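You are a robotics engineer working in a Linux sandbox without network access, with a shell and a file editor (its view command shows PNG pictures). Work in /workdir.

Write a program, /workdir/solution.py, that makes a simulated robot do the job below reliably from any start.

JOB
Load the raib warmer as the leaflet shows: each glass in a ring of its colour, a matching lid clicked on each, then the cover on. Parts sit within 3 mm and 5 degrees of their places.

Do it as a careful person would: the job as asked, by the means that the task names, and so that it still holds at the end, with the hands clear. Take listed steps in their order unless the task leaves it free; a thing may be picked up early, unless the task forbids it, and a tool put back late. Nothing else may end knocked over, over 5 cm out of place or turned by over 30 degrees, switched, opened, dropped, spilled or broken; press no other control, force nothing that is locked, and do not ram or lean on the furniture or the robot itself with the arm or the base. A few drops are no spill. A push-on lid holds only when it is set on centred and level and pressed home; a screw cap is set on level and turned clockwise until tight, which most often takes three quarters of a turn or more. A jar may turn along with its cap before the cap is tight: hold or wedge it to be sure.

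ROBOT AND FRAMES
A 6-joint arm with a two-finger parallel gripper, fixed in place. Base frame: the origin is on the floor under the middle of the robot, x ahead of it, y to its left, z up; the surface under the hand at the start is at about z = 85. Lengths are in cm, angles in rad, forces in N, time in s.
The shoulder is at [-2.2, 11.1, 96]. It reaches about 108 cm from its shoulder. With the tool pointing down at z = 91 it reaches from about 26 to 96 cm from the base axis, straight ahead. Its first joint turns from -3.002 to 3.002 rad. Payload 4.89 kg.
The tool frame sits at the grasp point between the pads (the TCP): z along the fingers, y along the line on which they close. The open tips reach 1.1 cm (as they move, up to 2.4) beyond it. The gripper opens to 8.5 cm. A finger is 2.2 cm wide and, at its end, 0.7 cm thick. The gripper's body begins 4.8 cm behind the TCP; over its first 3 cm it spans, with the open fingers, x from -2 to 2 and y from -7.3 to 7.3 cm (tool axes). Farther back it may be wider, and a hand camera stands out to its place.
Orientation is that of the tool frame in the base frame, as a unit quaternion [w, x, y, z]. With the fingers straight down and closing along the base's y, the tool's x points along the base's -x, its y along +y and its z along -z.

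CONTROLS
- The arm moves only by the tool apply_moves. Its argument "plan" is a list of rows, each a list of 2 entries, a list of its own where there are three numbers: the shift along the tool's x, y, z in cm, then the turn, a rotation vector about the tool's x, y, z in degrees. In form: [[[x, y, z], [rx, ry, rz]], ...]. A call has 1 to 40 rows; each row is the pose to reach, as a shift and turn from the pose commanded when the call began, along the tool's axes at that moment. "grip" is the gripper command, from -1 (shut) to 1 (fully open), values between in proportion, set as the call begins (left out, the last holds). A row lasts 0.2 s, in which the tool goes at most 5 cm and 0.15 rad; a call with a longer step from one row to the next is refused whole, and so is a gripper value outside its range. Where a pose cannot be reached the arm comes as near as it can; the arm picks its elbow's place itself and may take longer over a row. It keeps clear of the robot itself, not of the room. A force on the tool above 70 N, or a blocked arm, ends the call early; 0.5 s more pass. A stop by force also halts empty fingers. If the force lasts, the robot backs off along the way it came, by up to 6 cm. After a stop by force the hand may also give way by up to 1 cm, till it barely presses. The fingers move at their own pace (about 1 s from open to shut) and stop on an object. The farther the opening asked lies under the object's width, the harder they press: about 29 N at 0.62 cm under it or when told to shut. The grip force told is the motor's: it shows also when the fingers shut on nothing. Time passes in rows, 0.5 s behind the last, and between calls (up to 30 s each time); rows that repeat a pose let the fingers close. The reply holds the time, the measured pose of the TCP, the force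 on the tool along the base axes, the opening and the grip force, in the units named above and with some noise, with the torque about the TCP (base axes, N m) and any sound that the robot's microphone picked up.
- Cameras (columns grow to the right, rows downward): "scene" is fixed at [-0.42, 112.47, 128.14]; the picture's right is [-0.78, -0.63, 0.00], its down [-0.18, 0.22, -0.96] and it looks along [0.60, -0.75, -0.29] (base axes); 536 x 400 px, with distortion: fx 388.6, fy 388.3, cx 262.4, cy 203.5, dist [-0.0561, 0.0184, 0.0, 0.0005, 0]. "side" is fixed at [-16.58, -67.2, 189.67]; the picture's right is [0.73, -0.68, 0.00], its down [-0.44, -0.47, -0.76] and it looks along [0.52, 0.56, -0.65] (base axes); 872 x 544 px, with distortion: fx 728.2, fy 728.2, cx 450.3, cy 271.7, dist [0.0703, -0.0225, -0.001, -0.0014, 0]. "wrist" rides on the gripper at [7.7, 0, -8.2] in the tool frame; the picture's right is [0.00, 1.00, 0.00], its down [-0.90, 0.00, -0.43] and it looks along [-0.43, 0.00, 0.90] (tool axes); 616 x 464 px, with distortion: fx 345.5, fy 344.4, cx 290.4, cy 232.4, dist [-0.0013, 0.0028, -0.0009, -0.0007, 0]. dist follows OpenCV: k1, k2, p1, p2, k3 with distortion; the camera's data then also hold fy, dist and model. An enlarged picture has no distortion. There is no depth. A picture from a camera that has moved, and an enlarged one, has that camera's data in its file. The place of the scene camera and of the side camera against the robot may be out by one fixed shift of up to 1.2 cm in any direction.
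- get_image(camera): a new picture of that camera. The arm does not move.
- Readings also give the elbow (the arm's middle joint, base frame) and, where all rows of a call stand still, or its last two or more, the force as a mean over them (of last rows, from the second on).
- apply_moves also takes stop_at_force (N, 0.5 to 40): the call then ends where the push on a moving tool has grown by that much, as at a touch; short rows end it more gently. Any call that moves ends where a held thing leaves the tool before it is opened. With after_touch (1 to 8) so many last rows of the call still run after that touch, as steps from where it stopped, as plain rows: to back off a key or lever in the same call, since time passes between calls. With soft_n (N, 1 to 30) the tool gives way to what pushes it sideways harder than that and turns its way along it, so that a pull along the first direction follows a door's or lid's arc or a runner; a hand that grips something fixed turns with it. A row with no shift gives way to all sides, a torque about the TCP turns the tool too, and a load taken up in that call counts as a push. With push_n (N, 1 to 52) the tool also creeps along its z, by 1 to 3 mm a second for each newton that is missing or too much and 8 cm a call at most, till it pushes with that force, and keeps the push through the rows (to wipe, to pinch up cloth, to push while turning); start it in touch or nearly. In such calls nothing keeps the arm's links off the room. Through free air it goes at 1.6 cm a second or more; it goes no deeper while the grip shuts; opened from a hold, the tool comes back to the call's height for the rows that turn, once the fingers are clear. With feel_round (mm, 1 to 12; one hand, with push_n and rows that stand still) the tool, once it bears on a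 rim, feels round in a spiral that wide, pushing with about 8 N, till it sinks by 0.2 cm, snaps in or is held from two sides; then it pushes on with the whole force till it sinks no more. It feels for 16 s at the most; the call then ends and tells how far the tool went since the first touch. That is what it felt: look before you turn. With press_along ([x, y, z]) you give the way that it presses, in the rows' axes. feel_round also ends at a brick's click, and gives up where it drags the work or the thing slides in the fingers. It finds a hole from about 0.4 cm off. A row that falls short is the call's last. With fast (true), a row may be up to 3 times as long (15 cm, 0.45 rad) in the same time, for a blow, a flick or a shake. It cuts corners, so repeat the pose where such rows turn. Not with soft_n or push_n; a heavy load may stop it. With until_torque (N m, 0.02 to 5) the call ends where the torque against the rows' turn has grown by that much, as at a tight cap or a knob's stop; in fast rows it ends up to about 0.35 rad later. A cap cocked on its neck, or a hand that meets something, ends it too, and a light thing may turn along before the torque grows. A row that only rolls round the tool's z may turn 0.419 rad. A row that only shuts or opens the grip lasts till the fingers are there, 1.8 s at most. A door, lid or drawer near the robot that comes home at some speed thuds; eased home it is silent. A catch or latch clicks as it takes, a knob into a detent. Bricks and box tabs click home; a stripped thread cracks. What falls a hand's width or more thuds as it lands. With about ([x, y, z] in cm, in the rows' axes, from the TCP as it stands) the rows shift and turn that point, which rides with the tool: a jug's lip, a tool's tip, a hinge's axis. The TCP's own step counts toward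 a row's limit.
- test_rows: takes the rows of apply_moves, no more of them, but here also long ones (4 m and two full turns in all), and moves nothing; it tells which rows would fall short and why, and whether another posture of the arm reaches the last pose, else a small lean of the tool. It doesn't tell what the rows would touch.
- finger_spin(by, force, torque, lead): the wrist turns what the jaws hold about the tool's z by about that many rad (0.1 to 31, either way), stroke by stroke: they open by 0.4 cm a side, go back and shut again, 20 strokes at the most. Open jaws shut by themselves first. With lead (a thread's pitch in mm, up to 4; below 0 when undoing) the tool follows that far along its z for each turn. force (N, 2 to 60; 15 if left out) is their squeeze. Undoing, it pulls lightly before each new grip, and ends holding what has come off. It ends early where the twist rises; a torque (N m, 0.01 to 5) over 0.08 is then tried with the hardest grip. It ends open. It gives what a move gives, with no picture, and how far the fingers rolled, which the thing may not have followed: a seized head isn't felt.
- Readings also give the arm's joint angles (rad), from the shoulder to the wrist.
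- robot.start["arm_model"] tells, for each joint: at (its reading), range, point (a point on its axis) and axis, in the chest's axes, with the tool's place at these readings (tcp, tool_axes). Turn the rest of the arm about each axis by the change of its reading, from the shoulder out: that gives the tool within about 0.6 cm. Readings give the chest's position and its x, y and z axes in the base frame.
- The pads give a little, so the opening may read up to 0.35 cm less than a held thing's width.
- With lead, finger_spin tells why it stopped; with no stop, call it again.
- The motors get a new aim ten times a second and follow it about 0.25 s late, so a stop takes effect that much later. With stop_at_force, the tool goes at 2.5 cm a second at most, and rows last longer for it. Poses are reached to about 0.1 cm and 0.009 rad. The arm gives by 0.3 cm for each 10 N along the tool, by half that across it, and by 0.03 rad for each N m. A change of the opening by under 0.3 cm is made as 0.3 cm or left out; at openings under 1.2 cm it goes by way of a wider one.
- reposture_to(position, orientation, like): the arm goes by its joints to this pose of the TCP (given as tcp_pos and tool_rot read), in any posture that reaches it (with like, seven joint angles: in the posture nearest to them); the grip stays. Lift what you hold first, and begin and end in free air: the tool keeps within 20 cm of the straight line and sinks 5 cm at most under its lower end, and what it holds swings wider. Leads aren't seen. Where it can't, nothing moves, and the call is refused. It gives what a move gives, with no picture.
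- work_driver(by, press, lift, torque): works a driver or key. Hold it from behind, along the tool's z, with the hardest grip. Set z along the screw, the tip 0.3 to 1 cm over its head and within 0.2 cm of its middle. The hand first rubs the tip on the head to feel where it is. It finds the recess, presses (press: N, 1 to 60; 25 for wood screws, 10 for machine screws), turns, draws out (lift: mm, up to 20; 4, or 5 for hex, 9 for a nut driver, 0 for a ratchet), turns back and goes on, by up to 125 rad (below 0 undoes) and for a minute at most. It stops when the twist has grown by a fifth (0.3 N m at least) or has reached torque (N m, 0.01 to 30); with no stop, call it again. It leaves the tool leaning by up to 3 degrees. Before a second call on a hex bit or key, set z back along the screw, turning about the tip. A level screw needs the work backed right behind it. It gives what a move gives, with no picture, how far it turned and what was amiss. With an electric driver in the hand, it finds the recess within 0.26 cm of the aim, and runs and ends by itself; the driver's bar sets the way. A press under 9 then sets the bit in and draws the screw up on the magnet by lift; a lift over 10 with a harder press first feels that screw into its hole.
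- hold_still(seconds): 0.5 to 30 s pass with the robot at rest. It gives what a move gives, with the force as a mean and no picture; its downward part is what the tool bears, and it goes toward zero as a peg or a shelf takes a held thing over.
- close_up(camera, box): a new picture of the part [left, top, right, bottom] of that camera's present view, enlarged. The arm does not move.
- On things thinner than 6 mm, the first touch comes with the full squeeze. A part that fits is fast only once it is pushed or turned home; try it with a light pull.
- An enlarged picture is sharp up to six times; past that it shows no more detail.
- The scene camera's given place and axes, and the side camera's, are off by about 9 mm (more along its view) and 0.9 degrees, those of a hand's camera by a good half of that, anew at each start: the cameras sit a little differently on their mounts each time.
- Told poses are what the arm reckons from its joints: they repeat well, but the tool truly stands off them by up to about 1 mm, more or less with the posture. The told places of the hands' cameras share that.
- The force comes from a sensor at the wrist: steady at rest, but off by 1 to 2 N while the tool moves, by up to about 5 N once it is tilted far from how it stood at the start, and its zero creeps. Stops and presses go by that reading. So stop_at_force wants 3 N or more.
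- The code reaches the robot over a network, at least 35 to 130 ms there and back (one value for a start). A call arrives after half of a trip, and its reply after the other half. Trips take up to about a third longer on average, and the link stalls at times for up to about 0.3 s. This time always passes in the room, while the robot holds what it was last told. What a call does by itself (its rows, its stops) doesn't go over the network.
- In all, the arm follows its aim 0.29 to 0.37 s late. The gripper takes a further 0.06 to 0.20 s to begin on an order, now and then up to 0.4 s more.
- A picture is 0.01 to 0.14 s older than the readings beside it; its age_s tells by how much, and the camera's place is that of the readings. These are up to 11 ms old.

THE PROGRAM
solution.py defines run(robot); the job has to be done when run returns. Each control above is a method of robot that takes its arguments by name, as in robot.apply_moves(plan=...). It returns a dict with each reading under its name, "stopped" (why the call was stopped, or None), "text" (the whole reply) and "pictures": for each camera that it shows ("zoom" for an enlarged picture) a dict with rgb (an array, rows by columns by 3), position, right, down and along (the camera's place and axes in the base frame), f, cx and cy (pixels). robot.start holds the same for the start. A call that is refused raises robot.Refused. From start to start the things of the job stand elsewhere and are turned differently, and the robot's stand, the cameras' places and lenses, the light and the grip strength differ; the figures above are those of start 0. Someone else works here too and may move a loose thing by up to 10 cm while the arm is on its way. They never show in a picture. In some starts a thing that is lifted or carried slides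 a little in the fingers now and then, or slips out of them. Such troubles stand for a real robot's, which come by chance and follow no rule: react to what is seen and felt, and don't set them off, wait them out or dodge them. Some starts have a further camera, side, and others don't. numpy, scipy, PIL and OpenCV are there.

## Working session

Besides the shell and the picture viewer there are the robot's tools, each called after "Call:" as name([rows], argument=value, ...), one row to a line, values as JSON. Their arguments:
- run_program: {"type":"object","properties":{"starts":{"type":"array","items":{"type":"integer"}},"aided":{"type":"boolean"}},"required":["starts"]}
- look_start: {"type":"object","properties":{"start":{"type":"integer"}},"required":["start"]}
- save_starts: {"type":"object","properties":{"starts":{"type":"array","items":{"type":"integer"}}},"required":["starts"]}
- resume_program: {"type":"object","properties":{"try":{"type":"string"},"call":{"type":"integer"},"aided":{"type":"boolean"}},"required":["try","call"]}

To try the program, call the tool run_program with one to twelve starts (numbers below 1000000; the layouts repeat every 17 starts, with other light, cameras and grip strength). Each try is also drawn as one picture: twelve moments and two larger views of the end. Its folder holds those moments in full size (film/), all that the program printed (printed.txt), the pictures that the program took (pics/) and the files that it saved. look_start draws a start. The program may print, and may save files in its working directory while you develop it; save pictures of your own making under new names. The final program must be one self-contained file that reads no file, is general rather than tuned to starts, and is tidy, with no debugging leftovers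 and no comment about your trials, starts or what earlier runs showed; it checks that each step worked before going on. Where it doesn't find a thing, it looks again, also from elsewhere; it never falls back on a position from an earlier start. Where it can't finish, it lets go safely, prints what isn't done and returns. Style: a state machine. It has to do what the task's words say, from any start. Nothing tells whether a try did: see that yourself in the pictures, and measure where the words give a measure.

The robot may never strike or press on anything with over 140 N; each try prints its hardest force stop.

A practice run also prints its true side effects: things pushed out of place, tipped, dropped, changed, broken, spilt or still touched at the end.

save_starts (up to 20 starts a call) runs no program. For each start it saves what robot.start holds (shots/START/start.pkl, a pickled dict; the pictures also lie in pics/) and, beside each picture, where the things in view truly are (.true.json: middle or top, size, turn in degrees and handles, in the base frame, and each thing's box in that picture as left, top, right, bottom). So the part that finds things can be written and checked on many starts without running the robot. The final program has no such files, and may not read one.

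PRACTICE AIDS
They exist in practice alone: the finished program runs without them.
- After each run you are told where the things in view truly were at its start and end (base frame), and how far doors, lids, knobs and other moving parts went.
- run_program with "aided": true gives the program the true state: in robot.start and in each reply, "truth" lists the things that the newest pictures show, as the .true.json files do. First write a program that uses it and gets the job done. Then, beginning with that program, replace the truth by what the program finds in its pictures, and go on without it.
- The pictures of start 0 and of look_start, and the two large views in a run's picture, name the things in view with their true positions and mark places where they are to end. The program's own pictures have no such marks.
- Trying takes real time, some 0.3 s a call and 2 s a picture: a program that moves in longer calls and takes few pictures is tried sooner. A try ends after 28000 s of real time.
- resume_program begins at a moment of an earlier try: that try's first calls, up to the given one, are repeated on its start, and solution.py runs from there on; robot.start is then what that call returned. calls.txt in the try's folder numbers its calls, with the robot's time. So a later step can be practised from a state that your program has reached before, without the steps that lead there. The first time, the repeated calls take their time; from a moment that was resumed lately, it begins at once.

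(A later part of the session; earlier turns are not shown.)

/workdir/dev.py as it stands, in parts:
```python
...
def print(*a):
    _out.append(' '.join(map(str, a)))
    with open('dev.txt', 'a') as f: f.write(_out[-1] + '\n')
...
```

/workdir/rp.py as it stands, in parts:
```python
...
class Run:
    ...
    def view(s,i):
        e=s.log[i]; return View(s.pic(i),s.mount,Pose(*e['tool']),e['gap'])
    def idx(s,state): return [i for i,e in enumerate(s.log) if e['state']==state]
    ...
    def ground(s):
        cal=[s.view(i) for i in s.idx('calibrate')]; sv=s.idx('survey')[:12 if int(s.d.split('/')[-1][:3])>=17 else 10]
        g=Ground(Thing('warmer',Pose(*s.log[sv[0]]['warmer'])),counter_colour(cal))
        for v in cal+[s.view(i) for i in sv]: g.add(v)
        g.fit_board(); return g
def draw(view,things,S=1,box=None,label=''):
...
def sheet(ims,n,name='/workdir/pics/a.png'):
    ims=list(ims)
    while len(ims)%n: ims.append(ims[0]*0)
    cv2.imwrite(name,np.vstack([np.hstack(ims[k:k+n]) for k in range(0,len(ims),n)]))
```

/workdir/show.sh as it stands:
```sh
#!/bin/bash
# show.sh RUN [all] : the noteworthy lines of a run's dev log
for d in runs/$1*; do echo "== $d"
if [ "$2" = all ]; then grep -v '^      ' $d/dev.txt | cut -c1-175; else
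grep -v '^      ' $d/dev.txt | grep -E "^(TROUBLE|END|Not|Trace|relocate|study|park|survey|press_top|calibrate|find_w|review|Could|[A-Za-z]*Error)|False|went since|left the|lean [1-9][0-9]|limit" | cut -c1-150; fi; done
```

Call:
run_program(starts=[159,166,168,169,170,171,172,173,174,175,176,177], aided=true)

```text
start 159: the program ran to its end; ended at 998 s after 523 calls; force stops 0; side effects: none; picture: runs/025_start159/film.png
truly, at the start (base frame, cm): raib warmer middle [69.2, 26.5, 88.5], turned -90.0 degrees; white raib glass middle [66.6, 8.0, 89.3], turned 67.0 degrees; pink raib glass middle [77.4, 9.0, 89.3], turned -90.0 degrees; green raib glass middle [68.3, 0.0, 89.3], turned 2.0 degrees; pink raib glass middle [51.3, -18.9, 87.3], turned -91.0 degrees; green raib glass middle [87.5, -15.7, 87.3], turned 91.0 degrees; pink raib glass middle [77.4, -7.0, 89.3], turned -90.0 degrees; green raib glass middle [76.0, 1.3, 89.3], turned 71.0 degrees; warmer cover middle [69.2, 52.0, 91.2], turned -90.0 degrees; white lid middle [61.3, 74.9, 86.4], turned -77.0 degrees; pink lid middle [77.4, 68.5, 86.8], turned -90.0 degrees; green lid middle [68.9, 72.3, 86.8], turned -124.0 degrees; pink lid middle [46.8, -8.1, 85.6], turned -179.0 degrees; green lid middle [57.7, 9.0, 86.8], turned -165.0 degrees; pink lid middle [64.7, -18.2, 86.8], turned -33.0 degrees; green lid middle [60.0, -8.5, 86.8], turned 0.0 degrees
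truly, at the end (base frame, cm): raib warmer middle [69.2, 26.5, 88.5], turned -90.0 degrees; white raib glass middle [69.3, 26.6, 92.5], turned 62.0 degrees; pink raib glass middle [69.3, 19.7, 92.5], turned -60.0 degrees; green raib glass middle [69.3, 33.5, 92.5], turned 32.0 degrees; pink raib glass middle [75.3, 30.0, 92.5], turned -118.0 degrees; green raib glass middle [75.1, 23.0, 92.5], turned -136.0 degrees; pink raib glass middle [63.3, 30.0, 92.5], turned -90.0 degrees; green raib glass middle [63.2, 23.1, 92.5], turned 101.0 degrees; warmer cover middle [69.2, 26.4, 94.4], turned -90.0 degrees; white lid middle [69.3, 26.6, 95.5], turned -115.0 degrees; pink lid middle [63.3, 30.0, 95.5], turned -99.0 degrees; green lid middle [69.3, 33.5, 95.5], turned -115.0 degrees; pink lid middle [69.3, 19.7, 95.5], turned -164.0 degrees; green lid middle [75.1, 23.0, 95.5], turned 75.0 degrees; pink lid middle [75.3, 30.0, 95.5], turned 58.0 degrees; green lid middle [63.2, 23.1, 95.5], turned 1.0 degrees
END done 15 calls 523 clock 997.8 troubles 1

start 166: the program ran to its end; ended at 728 s after 383 calls; force stops 0; side effects: none; picture: runs/025_start166/film.png
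truly, at the start (base frame, cm): raib warmer middle [77.2, 25.4, 88.5], turned 1.0 degrees; white raib glass middle [74.2, 9.0, 89.3], turned -90.0 degrees; pink raib glass middle [82.4, 9.0, 89.3], turned -90.0 degrees; green raib glass middle [83.4, 2.3, 89.3], turned 110.0 degrees; pink raib glass middle [74.2, 1.0, 89.3], turned -90.0 degrees; green raib glass middle [74.2, -7.0, 89.3], turned -90.0 degrees; pink raib glass middle [85.9, -8.7, 89.3], turned 48.0 degrees; green raib glass middle [83.7, -17.7, 89.3], turned 104.0 degrees; warmer cover middle [74.2, 52.0, 91.2], turned -90.0 degrees; white lid middle [66.4, 79.9, 85.6], turned -61.0 degrees; pink lid middle [82.4, 68.5, 86.8], turned -90.0 degrees; green lid middle [74.2, 68.5, 86.8], turned -90.0 degrees; pink lid middle [61.7, 1.5, 86.7], turned 112.0 degrees; green lid middle [66.0, 9.0, 86.8], turned -90.0 degrees; pink lid middle [72.2, -15.5, 86.8], turned 128.0 degrees; green lid middle [62.4, -7.1, 86.8], turned 54.0 degrees
truly, at the end (base frame, cm): raib warmer middle [77.2, 25.4, 88.5], turned 1.0 degrees; white raib glass middle [77.2, 25.5, 92.5], turned -90.0 degrees; pink raib glass middle [73.7, 31.4, 92.5], turned -89.0 degrees; green raib glass middle [80.8, 19.4, 92.5], turned 81.0 degrees; pink raib glass middle [84.1, 25.5, 92.5], turned -91.0 degrees; green raib glass middle [80.7, 31.5, 92.5], turned -79.0 degrees; pink raib glass middle [73.9, 19.3, 92.5], turned 53.0 degrees; green raib glass middle [70.4, 25.3, 92.5], turned 104.0 degrees; warmer cover middle [77.3, 25.4, 94.4], turned -90.0 degrees; white lid middle [77.2, 25.5, 95.5], turned -68.0 degrees; pink lid middle [73.7, 31.4, 95.5], turned -127.0 degrees; green lid middle [70.4, 25.3, 95.5], turned -90.0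 degrees; pink lid middle [84.1, 25.5, 95.5], turned 127.0 degrees; green lid middle [80.8, 19.4, 95.5], turned -111.0 degrees; pink lid middle [73.9, 19.3, 95.5], turned 134.0 degrees; green lid middle [80.7, 31.5, 95.5], turned -29.0 degrees
END done 15 calls 383 clock 728.0 troubles 0

start 168: the program ran to its end; ended at 654 s after 342 calls; force stops 0; side effects: none; picture: runs/025_start168/film.png
truly, at the start (base frame, cm): raib warmer middle [69.2, 1.5, 88.5], turned -90.0 degrees; white raib glass middle [78.3, -43.8, 89.3], turned -109.0 degrees; pink raib glass middle [72.2, -18.1, 89.3], turned 163.0 degrees; green raib glass middle [80.1, -25.6, 89.3], turned 81.0 degrees; pink raib glass middle [62.2, -35.6, 89.3], turned -169.0 degrees; green raib glass middle [69.2, -32.0, 89.3], turned -90.0 degrees; pink raib glass middle [80.4, -33.2, 89.3], turned -123.0 degrees; green raib glass middle [63.6, -42.5, 89.3], turned 3.0 degrees; warmer cover middle [69.2, 27.0, 91.2], turned -90.0 degrees; white lid middle [66.6, 54.9, 85.6], turned 86.0 degrees; pink lid middle [76.3, 46.0, 86.8], turned -164.0 degrees; green lid middle [64.0, 42.7, 86.8], turned -67.0 degrees; pink lid middle [60.3, -26.7, 86.8], turned 132.0 degrees; green lid middle [61.0, -16.0, 86.8], turned -90.0 degrees; pink lid middle [71.0, -42.1, 86.8], turned -91.0 degrees; green lid middle [49.6, -27.0, 85.6], turned -96.0 degrees
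truly, at the end (base frame, cm): raib warmer middle [69.2, 1.5, 88.5], turned -90.0 degrees; white raib glass middle [69.3, 1.5, 92.5], turned -108.0 degrees; pink raib glass middle [63.2, 5.0, 92.5], turned 164.0 degrees; green raib glass middle [63.2, -2.0, 92.5], turned 108.0 degrees; pink raib glass middle [69.3, -5.4, 92.5], turned -179.0 degrees; green raib glass middle [69.4, 8.4, 92.5], turned -74.0 degrees; pink raib glass middle [75.3, 5.0, 92.5], turned -125.0 degrees; green raib glass middle [75.2, -1.8, 92.5], turned 24.0 degrees; warmer cover middle [69.2, 1.7, 94.4], turned -90.0 degrees; white lid middle [69.3, 1.5, 95.5], turned 87.0 degrees; pink lid middle [69.3, -5.4, 95.5], turned -164.0 degrees; green lid middle [75.2, -1.8, 95.5], turned -177.0 degrees; pink lid middle [75.3, 5.0, 95.5], turned 116.0 degrees; green lid middle [69.4, 8.4, 95.5], turned -27.0 degrees; pink lid middle [63.2, 5.0, 95.5], turned -89.0 degrees; green lid middle [63.2, -2.0, 95.5], turned -157.0 degrees
END done 15 calls 342 clock 653.8 troubles 0

start 169: the program ran to its end; ended at 1488 s after 526 calls; force stops 0; side effects: none; picture: runs/025_start169/film.png
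truly, at the start (base frame, cm): raib warmer middle [59.2, 16.5, 88.5], turned -90.0 degrees; white raib glass middle [61.3, 0.1, 89.3], turned 1.0 degrees; pink raib glass middle [69.8, -0.1, 89.3], turned 39.0 degrees; green raib glass middle [67.4, -9.0, 89.3], turned -90.0 degrees; pink raib glass middle [58.2, -6.9, 89.3], turned 143.0 degrees; green raib glass middle [59.2, -17.0, 89.3], turned -90.0 degrees; pink raib glass middle [66.1, -17.5, 89.3], turned 153.0 degrees; green raib glass middle [69.8, -25.1, 89.3], turned 125.0 degrees; warmer cover middle [59.2, 42.0, 91.2], turned -90.0 degrees; white lid middle [50.9, 63.3, 86.8], turned -131.0 degrees; pink lid middle [67.4, 58.5, 86.8], turned -90.0 degrees; green lid middle [66.5, 70.0, 85.6], turned -117.0 degrees; pink lid middle [43.0, -11.6, 85.6], turned -63.0 degrees; green lid middle [47.5, -3.9, 86.8], turned 95.0 degrees; pink lid middle [54.7, -25.0, 86.8], turned -90.0 degrees; green lid middle [47.5, -22.0, 86.8], turned -179.0 degrees
truly, at the end (base frame, cm): raib warmer middle [59.2, 16.5, 88.5], turned -90.0 degrees; white raib glass middle [53.6, -0.5, 89.3], turned -1.0 degrees; pink raib glass middle [59.1, 16.5, 92.5], turned 39.0 degrees; green raib glass middle [67.4, -9.0, 89.3], turned -90.0 degrees; pink raib glass middle [59.2, 9.6, 92.5], turned 113.0 degrees; green raib glass middle [59.2, -17.0, 89.3], turned -90.0 degrees; pink raib glass middle [53.2, 20.1, 92.5], turned 152.0 degrees; green raib glass middle [69.8, -25.1, 89.3], turned 125.0 degrees; warmer cover middle [59.2, 42.0, 91.2], turned -90.0 degrees; white lid middle [50.9, 63.3, 86.8], turned -131.0 degrees; pink lid middle [67.4, 58.5, 86.8], turned -90.0 degrees; green lid middle [66.5, 70.0, 85.6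], turned -117.0 degrees; pink lid middle [43.0, -11.6, 85.6], turned -63.0 degrees; green lid middle [47.5, -3.9, 86.8], turned 95.0 degrees; pink lid middle [54.7, -25.0, 86.8], turned -90.0 degrees; green lid middle [47.5, -22.0, 86.8], turned -179.0 degrees
END done 3 calls 526 clock 1488.0 troubles 8

start 170: the program ran to its end; ended at 614 s after 324 calls; force stops 0; side effects: none; picture: runs/025_start170/film.png
truly, at the start (base frame, cm): raib warmer middle [69.2, 11.5, 88.5], turned -90.0 degrees; white raib glass middle [71.0, -9.5, 89.3], turned -169.0 degrees; pink raib glass middle [63.0, -14.6, 89.3], turned -16.0 degrees; green raib glass middle [79.7, -14.1, 89.3], turned -126.0 degrees; pink raib glass middle [62.2, -23.1, 89.3], turned 14.0 degrees; green raib glass middle [70.6, -18.2, 89.3], turned 62.0 degrees; pink raib glass middle [77.9, -5.7, 89.3], turned -96.0 degrees; green raib glass middle [72.1, -30.7, 89.3], turned 83.0 degrees; warmer cover middle [66.4, 37.5, 91.2], turned -180.0 degrees; white lid middle [62.5, 66.6, 85.6], turned -119.0 degrees; pink lid middle [71.0, 65.6, 85.6], turned -109.0 degrees; green lid middle [69.2, 53.5, 86.8], turned -90.0 degrees; pink lid middle [47.8, -14.0, 85.6], turned -175.0 degrees; green lid middle [59.7, -5.0, 86.8], turned -72.0 degrees; pink lid middle [64.7, -30.0, 86.8], turned -90.0 degrees; green lid middle [51.1, -28.9, 85.6], turned 59.0 degrees
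truly, at the end (base frame, cm): raib warmer middle [69.3, 11.5, 88.5], turned -90.0 degrees; white raib glass middle [69.3, 11.4, 92.5], turned -155.0 degrees; pink raib glass middle [75.4, 14.9, 92.5], turned 11.0 degrees; green raib glass middle [63.4, 8.1, 92.5], turned -95.0 degrees; pink raib glass middle [69.4, 4.6, 92.5], turned -17.0 degrees; green raib glass middle [75.2, 8.1, 92.5], turned 63.0 degrees; pink raib glass middle [63.3, 14.9, 92.5], turned -78.0 degrees; green raib glass middle [69.4, 18.4, 92.5], turned 123.0 degrees; warmer cover middle [69.3, 11.6, 94.4], turned -179.0 degrees; white lid middle [69.3, 11.4, 95.5], turned -130.0 degrees; pink lid middle [63.3, 14.9, 95.5], turned -160.0 degrees; green lid middle [69.4, 18.4, 95.5], turned -49.0 degrees; pink lid middle [75.4, 14.9, 95.5], turned 155.0 degrees; green lid middle [63.4, 8.1, 95.5], turned 47.0 degrees; pink lid middle [69.4, 4.6, 95.5], turned -83.0 degrees; green lid middle [75.2, 8.1, 95.5], turned 157.0 degrees
END done 15 calls 324 clock 614.3 troubles 0

start 171: the program ran to its end; ended at 677 s after 341 calls; force stops 0; side effects: none; picture: runs/025_start171/film.png
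truly, at the start (base frame, cm): raib warmer middle [68.1, -8.9, 88.5], turned -90.0 degrees; white raib glass middle [70.1, -24.7, 89.3], turned -178.0 degrees; pink raib glass middle [77.9, -26.5, 89.3], turned 150.0 degrees; green raib glass middle [76.2, -34.5, 89.3], turned -90.0 degrees; pink raib glass middle [69.3, -35.7, 89.3], turned -155.0 degrees; green raib glass middle [70.0, -45.0, 89.3], turned 1.0 degrees; pink raib glass middle [76.1, -42.5, 89.3], turned -90.0 degrees; green raib glass middle [77.4, -49.9, 89.3], turned -62.0 degrees; warmer cover middle [68.2, 16.6, 91.2], turned -90.0 degrees; white lid middle [73.2, 45.9, 85.6], turned -12.0 degrees; pink lid middle [74.2, 38.4, 86.7], turned 161.0 degrees; green lid middle [65.5, 32.4, 86.8], turned -94.0 degrees; pink lid middle [56.6, -35.4, 86.8], turned 107.0 degrees; green lid middle [61.5, -27.9, 86.8], turned 86.0 degrees; pink lid middle [67.8, -52.7, 86.8], turned -50.0 degrees; green lid middle [49.5, -46.7, 85.6], turned 79.0 degrees
truly, at the end (base frame, cm): raib warmer middle [68.0, -9.0, 88.5], turned -90.0 degrees; white raib glass middle [67.9, -9.0, 92.5], turned 179.0 degrees; pink raib glass middle [62.0, -5.6, 92.5], turned 149.0 degrees; green raib glass middle [73.9, -12.5, 92.5], turned -66.0 degrees; pink raib glass middle [68.0, -16.0, 92.5], turned -149.0 degrees; green raib glass middle [61.9, -12.4, 92.5], turned 15.0 degrees; pink raib glass middle [73.9, -5.5, 92.5], turned -92.0 degrees; green raib glass middle [68.0, -2.1, 92.5], turned -136.0 degrees; warmer cover middle [67.9, -9.1, 94.4], turned -90.0 degrees; white lid middle [67.9, -9.0, 95.5], turned -14.0 degrees; pink lid middle [73.9, -5.5, 95.5], turned 52.0 degrees; green lid middle [61.9, -12.4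, 95.5], turned -72.0 degrees; pink lid middle [62.0, -5.6, 95.5], turned 89.0 degrees; green lid middle [68.0, -2.1, 95.5], turned 74.0 degrees; pink lid middle [68.0, -16.0, 95.5], turned -53.0 degrees; green lid middle [73.9, -12.5, 95.5], turned 85.0 degrees
END done 15 calls 341 clock 676.9 troubles 0

start 172: the program ran to its end; ended at 891 s after 453 calls; force stops 0; side effects: none; picture: runs/025_start172/film.png
truly, at the start (base frame, cm): raib warmer middle [73.5, 15.9, 88.5], turned 4.0 degrees; white raib glass middle [69.2, -1.0, 89.3], turned -90.0 degrees; pink raib glass middle [77.4, -2.2, 89.3], turned -134.0 degrees; green raib glass middle [77.4, -9.0, 89.3], turned -90.0 degrees; pink raib glass middle [69.2, -9.0, 89.3], turned -90.0 degrees; green raib glass middle [69.5, -15.5, 89.3], turned -175.0 degrees; pink raib glass middle [77.4, -17.0, 89.3], turned -90.0 degrees; green raib glass middle [87.4, -24.7, 87.3], turned -92.0 degrees; warmer cover middle [69.2, 42.0, 91.2], turned -90.0 degrees; white lid middle [61.0, 58.5, 86.8], turned -90.0 degrees; pink lid middle [77.4, 58.5, 86.8], turned -90.0 degrees; green lid middle [68.3, 64.0, 86.7], turned -58.0 degrees; pink lid middle [58.1, -24.9, 86.8], turned 126.0 degrees; green lid middle [61.0, -1.0, 86.8], turned -90.0 degrees; pink lid middle [67.1, -25.8, 86.8], turned 147.0 degrees; green lid middle [58.6, -11.6, 86.8], turned -45.0 degrees
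truly, at the end (base frame, cm): raib warmer middle [73.5, 15.9, 88.5], turned 4.0 degrees; white raib glass middle [73.5, 15.8, 92.5], turned -89.0 degrees; pink raib glass middle [80.4, 16.3, 92.5], turned -103.0 degrees; green raib glass middle [66.5, 15.4, 92.5], turned -85.0 degrees; pink raib glass middle [69.7, 21.6, 92.5], turned -89.0 degrees; green raib glass middle [76.6, 22.0, 92.5], turned -155.0 degrees; pink raib glass middle [70.4, 9.7, 92.5], turned -85.0 degrees; green raib glass middle [77.4, 10.2, 92.5], turned 157.0 degrees; warmer cover middle [73.6, 15.9, 94.4], turned -90.0 degrees; white lid middle [73.5, 15.8, 95.5], turned -90.0 degrees; pink lid middle [69.7, 21.6, 95.5], turned -79.0 degrees; green lid middle [77.4, 10.2, 95.5], turned -146.0 degrees; pink lid middle [80.4, 16.3, 95.5], turned 111.0 degrees; green lid middle [76.6, 22.0, 95.5], turned -100.0 degrees; pink lid middle [70.4, 9.7, 95.5], turned 148.0 degrees; green lid middle [66.5, 15.4, 95.5], turned -50.0 degrees
END done 15 calls 453 clock 890.5 troubles 1

start 173: the program ran to its end; ended at 654 s after 353 calls; force stops 0; side effects: none; picture: runs/025_start173/film.png
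truly, at the start (base frame, cm): raib warmer middle [79.2, 16.5, 88.5], turned -90.0 degrees; white raib glass middle [79.2, -1.0, 89.3], turned -90.0 degrees; pink raib glass middle [87.4, -1.0, 89.3], turned -90.0 degrees; green raib glass middle [87.4, -9.0, 89.3], turned -90.0 degrees; pink raib glass middle [79.8, -8.1, 89.3], turned 92.0 degrees; green raib glass middle [79.2, -15.0, 89.3], turned 176.0 degrees; pink raib glass middle [87.4, -17.0, 89.3], turned -90.0 degrees; green raib glass middle [86.6, -23.7, 89.3], turned 4.0 degrees; warmer cover middle [79.2, 42.0, 91.2], turned -90.0 degrees; white lid middle [76.5, 57.8, 86.8], turned -5.0 degrees; pink lid middle [87.4, 58.5, 86.8], turned -90.0 degrees; green lid middle [76.0, 68.4, 85.6], turned 5.0 degrees; pink lid middle [71.0, -9.0, 86.8], turned -90.0 degrees; green lid middle [71.0, -1.0, 86.8], turned -90.0 degrees; pink lid middle [73.6, -21.8, 86.8], turned 12.0 degrees; green lid middle [63.9, -17.7, 85.6], turned 58.0 degrees
truly, at the end (base frame, cm): raib warmer middle [79.2, 16.5, 88.5], turned -90.0 degrees; white raib glass middle [79.3, 16.5, 92.5], turned -89.0 degrees; pink raib glass middle [79.2, 9.5, 92.5], turned -60.0 degrees; green raib glass middle [85.3, 13.0, 92.5], turned -60.0 degrees; pink raib glass middle [85.3, 19.9, 92.5], turned 97.0 degrees; green raib glass middle [73.3, 13.0, 92.5], turned -177.0 degrees; pink raib glass middle [73.3, 19.9, 92.5], turned -90.0 degrees; green raib glass middle [79.3, 23.4, 92.5], turned 34.0 degrees; warmer cover middle [79.4, 16.4, 94.4], turned -90.0 degrees; white lid middle [79.3, 16.5, 95.5], turned -5.0 degrees; pink lid middle [73.3, 19.9, 95.5], turned -99.0 degrees; green lid middle [85.3, 13.0, 95.5], turned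 -106.0 degrees; pink lid middle [79.2, 9.5, 95.5], turned -75.0 degrees; green lid middle [73.3, 13.0, 95.5], turned 146.0 degrees; pink lid middle [85.3, 19.9, 95.6], turned -18.0 degrees; green lid middle [79.3, 23.4, 95.5], turned 37.0 degrees
END done 15 calls 353 clock 654.0 troubles 0

start 174: the program ran to its end; ended at 666 s after 350 calls; force stops 0; side effects: none; picture: runs/025_start174/film.png
truly, at the start (base frame, cm): raib warmer middle [69.2, 26.5, 88.5], turned -90.0 degrees; white raib glass middle [69.2, 9.0, 89.3], turned -90.0 degrees; pink raib glass middle [77.4, 9.0, 89.3], turned -90.0 degrees; green raib glass middle [79.8, 0.7, 89.3], turned -36.0 degrees; pink raib glass middle [69.2, 1.0, 89.3], turned -90.0 degrees; green raib glass middle [69.2, -7.0, 89.3], turned -90.0 degrees; pink raib glass middle [77.4, -7.0, 89.3], turned -90.0 degrees; green raib glass middle [78.0, -17.8, 89.3], turned -54.0 degrees; warmer cover middle [69.2, 52.0, 91.2], turned -90.0 degrees; white lid middle [61.0, 68.5, 86.8], turned -90.0 degrees; pink lid middle [76.9, 74.2, 86.6], turned -77.0 degrees; green lid middle [60.7, 76.6, 85.6], turned 36.0 degrees; pink lid middle [61.9, 1.8, 86.8], turned 8.0 degrees; green lid middle [61.0, 9.0, 86.8], turned -90.0 degrees; pink lid middle [69.1, -14.4, 86.8], turned 45.0 degrees; green lid middle [46.2, -1.6, 85.6], turned 168.0 degrees
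truly, at the end (base frame, cm): raib warmer middle [69.2, 26.5, 88.5], turned -90.0 degrees; white raib glass middle [69.3, 26.4, 92.5], turned -90.0 degrees; pink raib glass middle [69.3, 19.6, 92.5], turned -54.0 degrees; green raib glass middle [69.3, 33.4, 92.5], turned -116.0 degrees; pink raib glass middle [63.2, 30.0, 92.5], turned -86.0 degrees; green raib glass middle [75.3, 23.0, 92.5], turned -91.0 degrees; pink raib glass middle [75.3, 30.0, 92.5], turned -89.0 degrees; green raib glass middle [63.3, 23.1, 92.5], turned 5.0 degrees; warmer cover middle [69.4, 26.7, 94.4], turned -88.0 degrees; white lid middle [69.3, 26.4, 95.5], turned -82.0 degrees; pink lid middle [75.3, 30.0, 95.5], turned -30.0 degrees; green lid middle [69.3, 33.4, 95.5], turned 45.0 degrees; pink lid middle [63.2, 30.0, 95.5], turned -38.0 degrees; green lid middle [63.3, 23.1, 95.5], turned -90.0 degrees; pink lid middle [69.3, 19.6, 95.5], turned 65.0 degrees; green lid middle [75.3, 23.0, 95.5], turned 109.0 degrees
END done 15 calls 350 clock 665.9 troubles 0

start 175: the program ran to its end; ended at 692 s after 358 calls; force stops 0; side effects: none; picture: runs/025_start175/film.png
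truly, at the start (base frame, cm): raib warmer middle [54.9, 42.9, 88.5], turned -45.0 degrees; white raib glass middle [67.3, 30.5, 89.3], turned -45.0 degrees; pink raib glass middle [73.1, 36.3, 89.3], turned -45.0 degrees; green raib glass middle [78.8, 30.7, 89.3], turned -45.0 degrees; pink raib glass middle [73.0, 24.9, 89.3], turned -45.0 degrees; green raib glass middle [77.6, 19.7, 89.3], turned -126.0 degrees; pink raib glass middle [84.4, 25.0, 89.3], turned -45.0 degrees; green raib glass middle [87.8, 18.7, 89.3], turned 81.0 degrees; warmer cover middle [30.5, 55.9, 91.2], turned 42.0 degrees; white lid middle [17.1, 83.6, 85.6], turned -54.0 degrees; pink lid middle [26.8, 82.4, 86.5], turned -131.0 degrees; green lid middle [11.4, 78.3, 85.6], turned 39.0 degrees; pink lid middle [61.7, 6.9, 85.6], turned 115.0 degrees; green lid middle [63.0, 22.6, 86.8], turned 80.0 degrees; pink lid middle [81.1, 10.4, 86.8], turned -45.0 degrees; green lid middle [75.5, 3.8, 86.5], turned 72.0 degrees
truly, at the end (base frame, cm): raib warmer middle [55.0, 42.9, 88.5], turned -45.0 degrees; white raib glass middle [55.1, 43.0, 92.5], turned -45.0 degrees; pink raib glass middle [60.0, 38.0, 92.5], turned -64.0 degrees; green raib glass middle [61.8, 44.6, 92.5], turned -14.0 degrees; pink raib glass middle [56.8, 49.6, 92.5], turned -40.0 degrees; green raib glass middle [53.2, 36.3, 92.5], turned -121.0 degrees; pink raib glass middle [48.4, 41.1, 92.5], turned -45.0 degrees; green raib glass middle [50.2, 47.8, 92.5], turned 86.0 degrees; warmer cover middle [55.0, 42.9, 94.4], turned 42.0 degrees; white lid middle [55.1, 43.0, 95.5], turned -53.0 degrees; pink lid middle [60.0, 38.0, 95.5], turned -162.0 degrees; green lid middle [61.8, 44.6, 95.5], turned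 -4.0 degrees; pink lid middle [56.8, 49.6, 95.5], turned 75.0 degrees; green lid middle [50.2, 47.8, 95.5], turned 56.0 degrees; pink lid middle [48.4, 41.1, 95.5], turned -55.0 degrees; green lid middle [53.2, 36.3, 95.5], turned 43.0 degrees
END done 15 calls 358 clock 692.2 troubles 0

start 176: the program ran to its end; ended at 971 s after 468 calls; force stops 0; side effects: none; picture: runs/025_start176/film.png
truly, at the start (base frame, cm): raib warmer middle [69.2, 26.5, 88.5], turned -90.0 degrees; white raib glass middle [66.6, 8.0, 89.3], turned 67.0 degrees; pink raib glass middle [77.4, 9.0, 89.3], turned -90.0 degrees; green raib glass middle [68.3, 0.0, 89.3], turned 2.0 degrees; pink raib glass middle [51.3, -18.9, 87.3], turned -91.0 degrees; green raib glass middle [87.5, -15.7, 87.3], turned 91.0 degrees; pink raib glass middle [77.4, -7.0, 89.3], turned -90.0 degrees; green raib glass middle [76.0, 1.3, 89.3], turned 71.0 degrees; warmer cover middle [69.2, 52.0, 91.2], turned -90.0 degrees; white lid middle [61.3, 74.9, 86.4], turned -77.0 degrees; pink lid middle [77.4, 68.5, 86.8], turned -90.0 degrees; green lid middle [68.9, 72.3, 86.8], turned -124.0 degrees; pink lid middle [46.8, -8.1, 85.6], turned -179.0 degrees; green lid middle [57.7, 9.0, 86.8], turned -165.0 degrees; pink lid middle [64.7, -18.2, 86.8], turned -33.0 degrees; green lid middle [60.0, -8.5, 86.8], turned 0.0 degrees
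truly, at the end (base frame, cm): raib warmer middle [69.3, 26.5, 88.5], turned -90.0 degrees; white raib glass middle [69.2, 26.6, 92.5], turned 66.0 degrees; pink raib glass middle [69.2, 19.6, 92.5], turned -60.0 degrees; green raib glass middle [69.3, 33.4, 92.5], turned 46.0 degrees; pink raib glass middle [75.2, 30.0, 92.5], turned -109.0 degrees; green raib glass middle [75.3, 23.1, 92.5], turned -138.0 degrees; pink raib glass middle [63.3, 30.0, 92.5], turned -90.0 degrees; green raib glass middle [63.2, 23.1, 92.5], turned 116.0 degrees; warmer cover middle [69.2, 26.7, 94.4], turned -91.0 degrees; white lid middle [69.2, 26.6, 95.5], turned -143.0 degrees; pink lid middle [63.3, 30.0, 95.5], turned -100.0 degrees; green lid middle [75.3, 23.1, 95.5], turned 176.0 degrees; pink lid middle [75.2, 30.0, 95.5], turned -110.0 degrees; green lid middle [63.2, 23.1, 95.5], turned -165.0 degrees; pink lid middle [69.2, 19.6, 95.5], turned -29.0 degrees; green lid middle [69.3, 33.4, 95.5], turned 86.0 degrees
END done 15 calls 468 clock 970.5 troubles 1

start 177: the program ran to its end; ended at 731 s after 388 calls; force stops 0; side effects: none; picture: runs/025_start177/film.png
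truly, at the start (base frame, cm): raib warmer middle [64.2, 11.5, 88.5], turned -90.0 degrees; white raib glass middle [64.2, -6.0, 89.3], turned -90.0 degrees; pink raib glass middle [81.8, -5.1, 87.3], turned -90.0 degrees; green raib glass middle [74.8, -14.7, 89.3], turned -92.0 degrees; pink raib glass middle [67.3, -12.1, 89.3], turned -95.0 degrees; green raib glass middle [64.2, -22.0, 89.3], turned -90.0 degrees; pink raib glass middle [72.4, -24.8, 89.3], turned -21.0 degrees; green raib glass middle [73.3, -33.9, 89.3], turned 96.0 degrees; warmer cover middle [64.2, 37.0, 91.2], turned -90.0 degrees; white lid middle [67.2, 64.9, 85.6], turned -50.0 degrees; pink lid middle [72.4, 53.5, 86.8], turned -90.0 degrees; green lid middle [57.0, 53.9, 86.8], turned 117.0 degrees; pink lid middle [44.2, -32.4, 85.6], turned -29.0 degrees; green lid middle [56.0, -6.0, 86.8], turned -90.0 degrees; pink lid middle [60.1, -31.4, 86.8], turned -176.0 degrees; green lid middle [51.0, -17.9, 86.4], turned 129.0 degrees
truly, at the end (base frame, cm): raib warmer middle [64.2, 11.5, 88.5], turned -90.0 degrees; white raib glass middle [64.4, 11.5, 92.5], turned -91.0 degrees; pink raib glass middle [70.3, 14.9, 92.5], turned 35.0 degrees; green raib glass middle [58.3, 8.0, 92.5], turned -62.0 degrees; pink raib glass middle [64.3, 4.5, 92.5], turned -103.0 degrees; green raib glass middle [70.2, 8.1, 92.5], turned -89.0 degrees; pink raib glass middle [58.2, 14.9, 92.5], turned -18.0 degrees; green raib glass middle [64.4, 18.4, 92.5], turned 126.0 degrees; warmer cover middle [64.4, 11.4, 94.4], turned -89.0 degrees; white lid middle [64.4, 11.5, 95.5], turned -53.0 degrees; pink lid middle [58.2, 14.9, 95.5], turned -92.0 degrees; green lid middle [64.4, 18.4, 95.5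], turned 135.0 degrees; pink lid middle [64.3, 4.5, 95.5], turned -30.0 degrees; green lid middle [58.3, 8.0, 95.5], turned -90.0 degrees; pink lid middle [70.3, 14.9, 95.5], turned -115.0 degrees; green lid middle [70.2, 8.1, 95.5], turned 85.0 degrees
END done 15 calls 388 clock 730.8 troubles 0
```

```bash
cd /workdir; head -75 runs/025_start169/dev.txt | cut -c1-150; ./show.sh 025_start1[57] | grep -v "^grip\|^study\|^find_w" | cut -c1-140
```

```text
find_warmer [0] 0.1s 
calibrate [2] 2.6s [-0.29  0.    0.09] [ 0.21 -0.21  0.26] s0.78 err [-0.   -0.05  0.05] tilt 0/0
survey [16] 8.5s 
      green lid s0.94 [ 47.5  -22.08  86.9 ] tilt 0
      green lid s0.94 [66.43 69.75 85.7 ] tilt 0
      white lid s0.92 [50.88 63.17 86.9 ] tilt 0
      green lid s0.92 [47.48 -3.97 86.9 ] tilt 0
      pink lid s0.92 [ 42.96 -11.71  85.7 ] tilt 0
      pink lid s0.90 [67.27 58.39 86.9 ] tilt 0
      pink lid s0.87 [ 54.69 -25.01  86.9 ] tilt 0
      pink glass s0.82 [58.19 -6.97 89.35] tilt 0
      green glass s0.80 [67.34 -9.01 89.35] tilt 0
      white glass s0.80 [61.3   0.05 89.35] tilt 0
      green glass s0.79 [ 69.75 -25.14  89.35] tilt 0
      pink glass s0.79 [ 66.04 -17.54  89.35] tilt 0
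      green glass s0.79 [ 59.2  -17.09  89.35] tilt 0
      cover s0.78 [59.17 41.92 91.3 ] tilt 0
      pink glass s0.73 [69.71 -0.14 89.35] tilt 0
   there False s0.13 moved [0. 0. 0.] err [7.7  0.55 0.05] tilt 0/0
approach [40] 0.2s white glass [61.3   0.05 89.35] err [7.7  0.55 0.05] tilt 0/0
relocate [42] 11.7s 
      green glass s0.90 [ 59.15 -16.92  89.35] tilt 0
      pink glass s0.84 [ 66.05 -17.48  89.35] tilt 0
      green glass s0.84 [67.33 -9.01 89.35] tilt 0
      white glass s0.77 [69.73 -0.16 89.35] tilt 0
      green lid s0.77 [47.52 -3.92 86.9 ] tilt 0
      pink glass s0.71 [58.19 -6.9  89.35] tilt 0
      green lid s0.94 [ 47.5  -22.08  86.9 ] tilt 0
      green lid s0.94 [66.43 69.75 85.7 ] tilt 0
      white lid s0.92 [50.88 63.17 86.9 ] tilt 0
      pink lid s0.92 [ 42.96 -11.71  85.7 ] tilt 0
      pink lid s0.90 [67.27 58.39 86.9 ] tilt 0
      pink lid s0.87 [ 54.69 -25.01  86.9 ] tilt 0
      green glass s0.79 [ 69.75 -25.14  89.35] tilt 0
      cover s0.78 [59.17 41.92 91.3 ] tilt 0
   there True s0.78 moved [ 0.03  0.02 -0.  ] err [16.16  0.36  0.05] tilt 0/0
approach [49] 0.3s white glass [69.76 -0.14 89.35] err [16.16  0.36  0.05] tilt 0/0
   ~ 54 [69.47 -0.11 91.33] F [-0.2, 0.0, 0.8] gap 5.92 []
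   there True s0.98 moved [-0.13 -0.01 -0.  ] err [16.03  0.35  0.05] tilt 0/0
grip [51] 0.2s gap 4.56 lean 15 pitch 15 roll -13
   hold s0.93 change [-0.14 -0.05  0.07] 0.7 err [ 9.84 16.91 13.05] tilt 1/0
   warmer True s0.78 moved [0.02 0.02 0.  ] err [ 0.02 -0.03  0.05] tilt 0/0
aim [57] 0.1s goal [59.22 16.47 89.45]
   ~ 62 [58.83 16.51 94.58] F [0.3, 0.1, 0.8] gap 4.56 ['stopped in row 17:']
set_in [60] 0.0s 
   inspect s0.82 off [-0.12 -0.08  0.01] err [ 5.49 16.9   3.27] tilt 0/0
check [65] 0.1s 
   there True s0.86 moved [ 0.04 -0.06 -0.  ] err [-0.02 -0.04  0.05] tilt 0/0
approach [67] 0.2s pink glass [ 66.08 -17.54  89.35] err [-0.02 -0.04  0.05] tilt 0/0
   ~ 72 [ 66.06 -17.54  91.42] F [0.2, 0.1, 0.3] gap 5.92 []
   there True s0.94 moved [-0.03 -0.01 -0.01] err [-0.05 -0.05  0.05] tilt 0/0
grip [69] 0.1s gap 4.56 lean 5 pitch 5 roll -30
   hold s0.96 change [-0.03 -0.05 -0.  ] 2.0 err [-0.05 -0.04 -0.02] tilt 2/0
   warmer True s0.79 moved [-0.02 -0.    0.  ] err [-0.01 -0.03  0.05] tilt 0/0
aim [75] 0.1s goal [53.2  19.93 89.45]
   ~ 79 [53.27 20.   94.68] F [0.7, 0.0, 0.5] gap 4.56 ['stopped in row 16:']
set_in [77] 0.0s 
   inspect s0.83 off [-0.04  0.05  0.07] err [-0.05 -0.12  0.12] tilt 0/0
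check [82] 0.1s 
   there True s0.93 moved [-0.01 -0.03  0.  ] err [-0.02 -0.03  0.05] tilt 0/0
approach [84] 0.1s pink glass [58.18 -6.93 89.35] err [-0.02 -0.03  0.05] tilt 0/0
   ~ 89 [58.2  -6.96 91.41] F [0.6, 0.3, 0.5] gap 5.92 []
   there True s0.99 moved [-0.03 -0.01 -0.  ] err [-0.06 -0.04  0.05] tilt 0/0
grip [86] 0.1s gap 4.56 lean 0 pitch 0 roll -22
   hold s0.94 change [-0.04 -0.06  0.04] 0.3 err [ 0.08 -0.02  0.  ] tilt 0/0
   warmer True s0.79 moved [ 0.02 -0.02  0.  ] err [ 0.01 -0.05  0.05] tilt 0/0
aim [92] 0.1s goal [59.21  9.53 89.45]
   ~ 96 [59.26  9.63 94.63] F [0.7, -0.1, 0.5] gap 4.56 ['stopped in row 16:']
set_in [94] 0.0s 
   inspect s0.89 off [-0.01  0.04  0.06] err [ 0.   -0.01  0.11] tilt 0/0
check [99] 0.0s 
TROUBLE in choose call 101 it was not found
pink glass: it was not found
recover [101] 0.0s 
   warmer True s0.79 moved [-0.02 -0.    0.  ] err [-0.   -0.06  0.05] tilt 0/0
== runs/025_start159
calibrate [2] 2.1s [ 0.8  -0.45  1.56] [0.13 0.55 0.18] s0.82 err [-0.04  0.16  0.12] tilt 0/0
survey [16] 14.4s 
TROUBLE in study call 43 the arm was stopped (stopped in row 5: the force on the tool changed by as much as was asked; the commanded pose no
survey [51] 34.7s 
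   there False s0.26 moved [0. 0. 0.] err [-5.76 -3.25  0.12] tilt 0/0
relocate [82] 3.7s 
park [157] 0.3s tilt 0 lean 50
park [235] 0.5s tilt 90 lean 13
park [259] 0.4s tilt 0 lean 51
press_top [307] 0.1s 
park [324] 0.3s tilt 0 lean 1
press_top [346] 0.1s 
press_top [372] 0.0s 
press_top [409] 0.0s 
press_top [441] 0.0s 
press_top [467] 0.0s 
END done 15 calls 523 clock 997.8
== runs/025_start170
calibrate [2] 2.8s [-0.27  0.16 -0.32] [-0.44  0.16 -0.57] s0.83 err [0.11 0.07 0.1 ] tilt 0/0
survey [16] 9.5s 
   ~ 121 [69.49 18.53 95.32] F [0.0, -0.2, 0.2] gap 4.52 ['the tool went since the first touch: [-0.08, -0.04, -1.03]', 'stopped in row 2: i
   ~ 173 [69.22 11.3  97.34] F [-1.1, 0.2, 9.3] gap 4.99 ['the tool went since the first touch: [-0.09, -0.16, -0.05]']
   ~ 193 [63.24 14.92 97.47] F [-2.1, -2.5, 9.0] gap 4.96 ['the tool went since the first touch: [0.03, 0.05, -0.02]']
press_top [196] 0.0s 
   ~ 257 [69.71 18.15 97.56] F [-5.6, 4.1, 7.7] gap 4.99 ['the tool went since the first touch: [0.33, -0.18, 0.06]']
   ~ 299 [75.18  8.11 97.39] F [-0.5, 0.8, 3.7] gap 4.96 ['the tool went since the first touch: [-0.05, -0.01, -0.58]', 'stopped in row 2: i
END done 15 calls 324 clock 614.3
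== runs/025_start171
calibrate [2] 2.2s [-0.54  0.12 -0.48] [ 0.12  0.25 -0.28] s0.84 err [-0.16 -0.16  0.02] tilt 0/0
survey [16] 7.0s 
   ~ 53 [67.86 -9.05 94.73] F [0.6, -0.1, -1.5] gap 4.59 ['the tool went since the first touch: [-0.25, 0.0, 0.04]', 'stopped in row 2: it s
   ~ 176 [67.81 -9.37 97.29] F [0.5, 0.1, 2.1] gap 5.01 ['the tool went since the first touch: [0.01, -0.21, -0.61]', 'stopped in row 2: it 
   ~ 223 [ 67.87 -15.9   97.17] F [0.8, 0.7, 8.2] gap 4.96 ['the tool went since the first touch: [-0.03, -0.05, -0.04]']
press_top [254] 0.1s 
   ~ 276 [67.64 -2.13 96.9 ] F [3.6, -0.3, 5.3] gap 5.01 ['the tool went since the first touch: [-0.27, -0.02, 0.01]']
   ~ 296 [ 61.77 -12.51  97.24] F [2.5, -0.3, 6.1] gap 5.01 ['the tool went since the first touch: [-0.21, 0.02, 0.0]']
END done 15 calls 341 clock 676.9
== runs/025_start172
calibrate [2] 2.5s [ 0.77  0.34 -0.93] [ 0.24 -0.16  0.  ] s0.83 err [-0.03 -0.04  0.05] tilt 0/0
survey [16] 8.5s 
   ~ 48 [69.11 -1.06 95.43] F [0.6, 1.0, -0.5] gap 2.48 ['stopped in row 2: the held thing left the tool; the commande']
TROUBLE in grip call 48 the arm was stopped (stopped in row 2: the held thing left the tool; the commanded pose is now the measured one)
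white glass: the arm was stopped (stopped in row 2: the held thing left the tool; the commanded pose is now the measured one)
relocate [51] 10.7s 
   there False s0.39 moved [0. 0. 0.] err [-1.99 14.28  2.79] tilt 89/0
relocate [68] 24.9s 
relocate [135] 5.0s 
park [215] 0.6s tilt 90 lean 17
park [239] 0.4s tilt 0 lean 50
   ~ 300 [69.68 21.67 97.45] F [-0.4, 1.5, 2.3] gap 5.0 ['the tool went since the first touch: [-0.08, 0.14, -0.75]', 'stopped in row 2: it 
press_top [425] 0.1s 
END done 15 calls 453 clock 890.5
== runs/025_start173
calibrate [2] 2.3s [-0.31  0.17  0.73] [0.08 0.43 0.43] s0.79 err [ 0.03 -0.04  0.1 ] tilt 0/0
survey [16] 8.7s 
press_top [179] 0.0s 
park [196] 0.3s tilt 0 lean 1
press_top [219] 0.0s 
   ~ 300 [73.23 12.99 97.17] F [-2.8, -2.0, 7.8] gap 4.96 ['the tool went since the first touch: [-0.06, 0.05, -0.11]']
press_top [324] 0.1s 
END done 15 calls 353 clock 654.0
== runs/025_start174
calibrate [2] 2.1s [ 0.19 -0.01 -0.09] [-0.08 -0.41 -0.45] s0.82 err [0.04 0.12 0.07] tilt 0/0
survey [16] 7.6s 
park [238] 0.4s tilt 0 lean 60
   ~ 280 [69.31 33.45 97.66] F [-1.1, -4.7, 8.0] gap 4.97 ['the tool went since the first touch: [0.02, 0.0, -0.02]']
press_top [283] 0.0s 
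   ~ 305 [63.33 23.07 97.29] F [-0.9, 0.4, 1.5] gap 5.04 ['the tool went since the first touch: [-0.08, 0.0, -0.52]', 'stopped in row 2: it 
END done 15 calls 350 clock 665.9
== runs/025_start175
calibrate [2] 2.3s [-0.12  0.07  0.38] [-0.58 -0.27 -0.18] s0.82 err [0.17 0.09 0.14] tilt 0/0
survey [16] 7.1s 
   ~ 173 [55.16 42.81 97.4 ] F [-0.9, -0.9, 1.1] gap 5.0 ['the tool went since the first touch: [-0.04, -0.09, -0.58]', 'stopped in row 2: i
press_top [217] 0.0s 
   ~ 249 [60.13 37.98 97.39] F [-4.0, 1.6, 5.6] gap 5.0 ['the tool went since the first touch: [0.1, -0.13, -0.07]']
   ~ 271 [61.88 44.52 97.41] F [-0.1, -1.6, 1.0] gap 5.0 ['the tool went since the first touch: [-0.04, -0.19, -0.69]', 'stopped in row 2: i
press_top [303] 0.0s 
END done 15 calls 358 clock 692.2
== runs/025_start176
calibrate [2] 2.7s [ 0.34 -0.01 -0.26] [-0.17  0.32  0.21] s0.82 err [0.02 0.17 0.03] tilt 0/0
survey [16] 11.4s 
park [108] 0.5s tilt 0 lean 49
park [186] 0.6s tilt 90 lean 16
park [210] 0.4s tilt 0 lean 48
   ~ 256 [68.84 26.57 98.16] F [-2.9, 1.1, 7.0] gap 4.96 ['the tool went since the first touch: [-0.07, 0.11, -0.06]']
TROUBLE in set_in call 256 it bears on the rim
press_top [271] 0.1s 
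park [288] 0.3s tilt 0 lean 1
press_top [310] 0.0s 
   ~ 362 [75.14 30.01 97.24] F [-3.6, -1.9, 9.9] gap 5.04 ['the tool went since the first touch: [0.04, -0.01, 0.05]']
   ~ 382 [69.33 33.42 97.18] F [-1.9, -1.4, 8.3] gap 5.0 ['the tool went since the first touch: [0.0, 0.0, -0.04]']
   ~ 410 [63.3  23.17 97.09] F [-2.8, 1.4, 8.4] gap 5.0 ['the tool went since the first touch: [-0.05, -0.02, -0.05]']
press_top [441] 0.0s 
END done 15 calls 468 clock 970.5
== runs/025_start177
calibrate [2] 2.1s [-0.13 -0.22 -0.02] [ 0.23 -0.36  0.33] s0.84 err [0.09 0.01 0.06] tilt 0/0
survey [16] 9.3s 
   there False s0.09 moved [0. 0. 0.] err [8.1  2.07 0.06] tilt 0/0
relocate [76] 5.4s 
park [119] 0.6s tilt 90 lean 16
park [143] 0.4s tilt 0 lean 49
   ~ 315 [64.4  18.31 97.3 ] F [0.0, -0.4, 1.1] gap 5.0 ['the tool went since the first touch: [-0.02, -0.03, -0.53]', 'stopped in row 2: it
   ~ 335 [58.24  7.87 97.27] F [0.9, -0.1, 0.3] gap 5.04 ['the tool went since the first touch: [-0.1, -0.04, -0.72]', 'stopped in row 2: it
END done 15 calls 388 clock 730.8
```

```bash
cd /workdir && cat > t55.py <<'EOF'
from rp import *
r=Run('025_start169'); I=r.idx('survey')[:12]
ims=[cv2.resize(draw(r.view(i),[]),(462,348)) for i in I[6:12]]+[cv2.resize(draw(r.view(i),[]),(462,348)) for i in (r.idx('approach')[0],r.idx('approach')[1],r.idx('relocate')[1])]
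sheet(ims,3)
print(np.exp(r.ground().white))
EOF
python3 t55.py
```

```text
[163.82 153.93 133.82]
```

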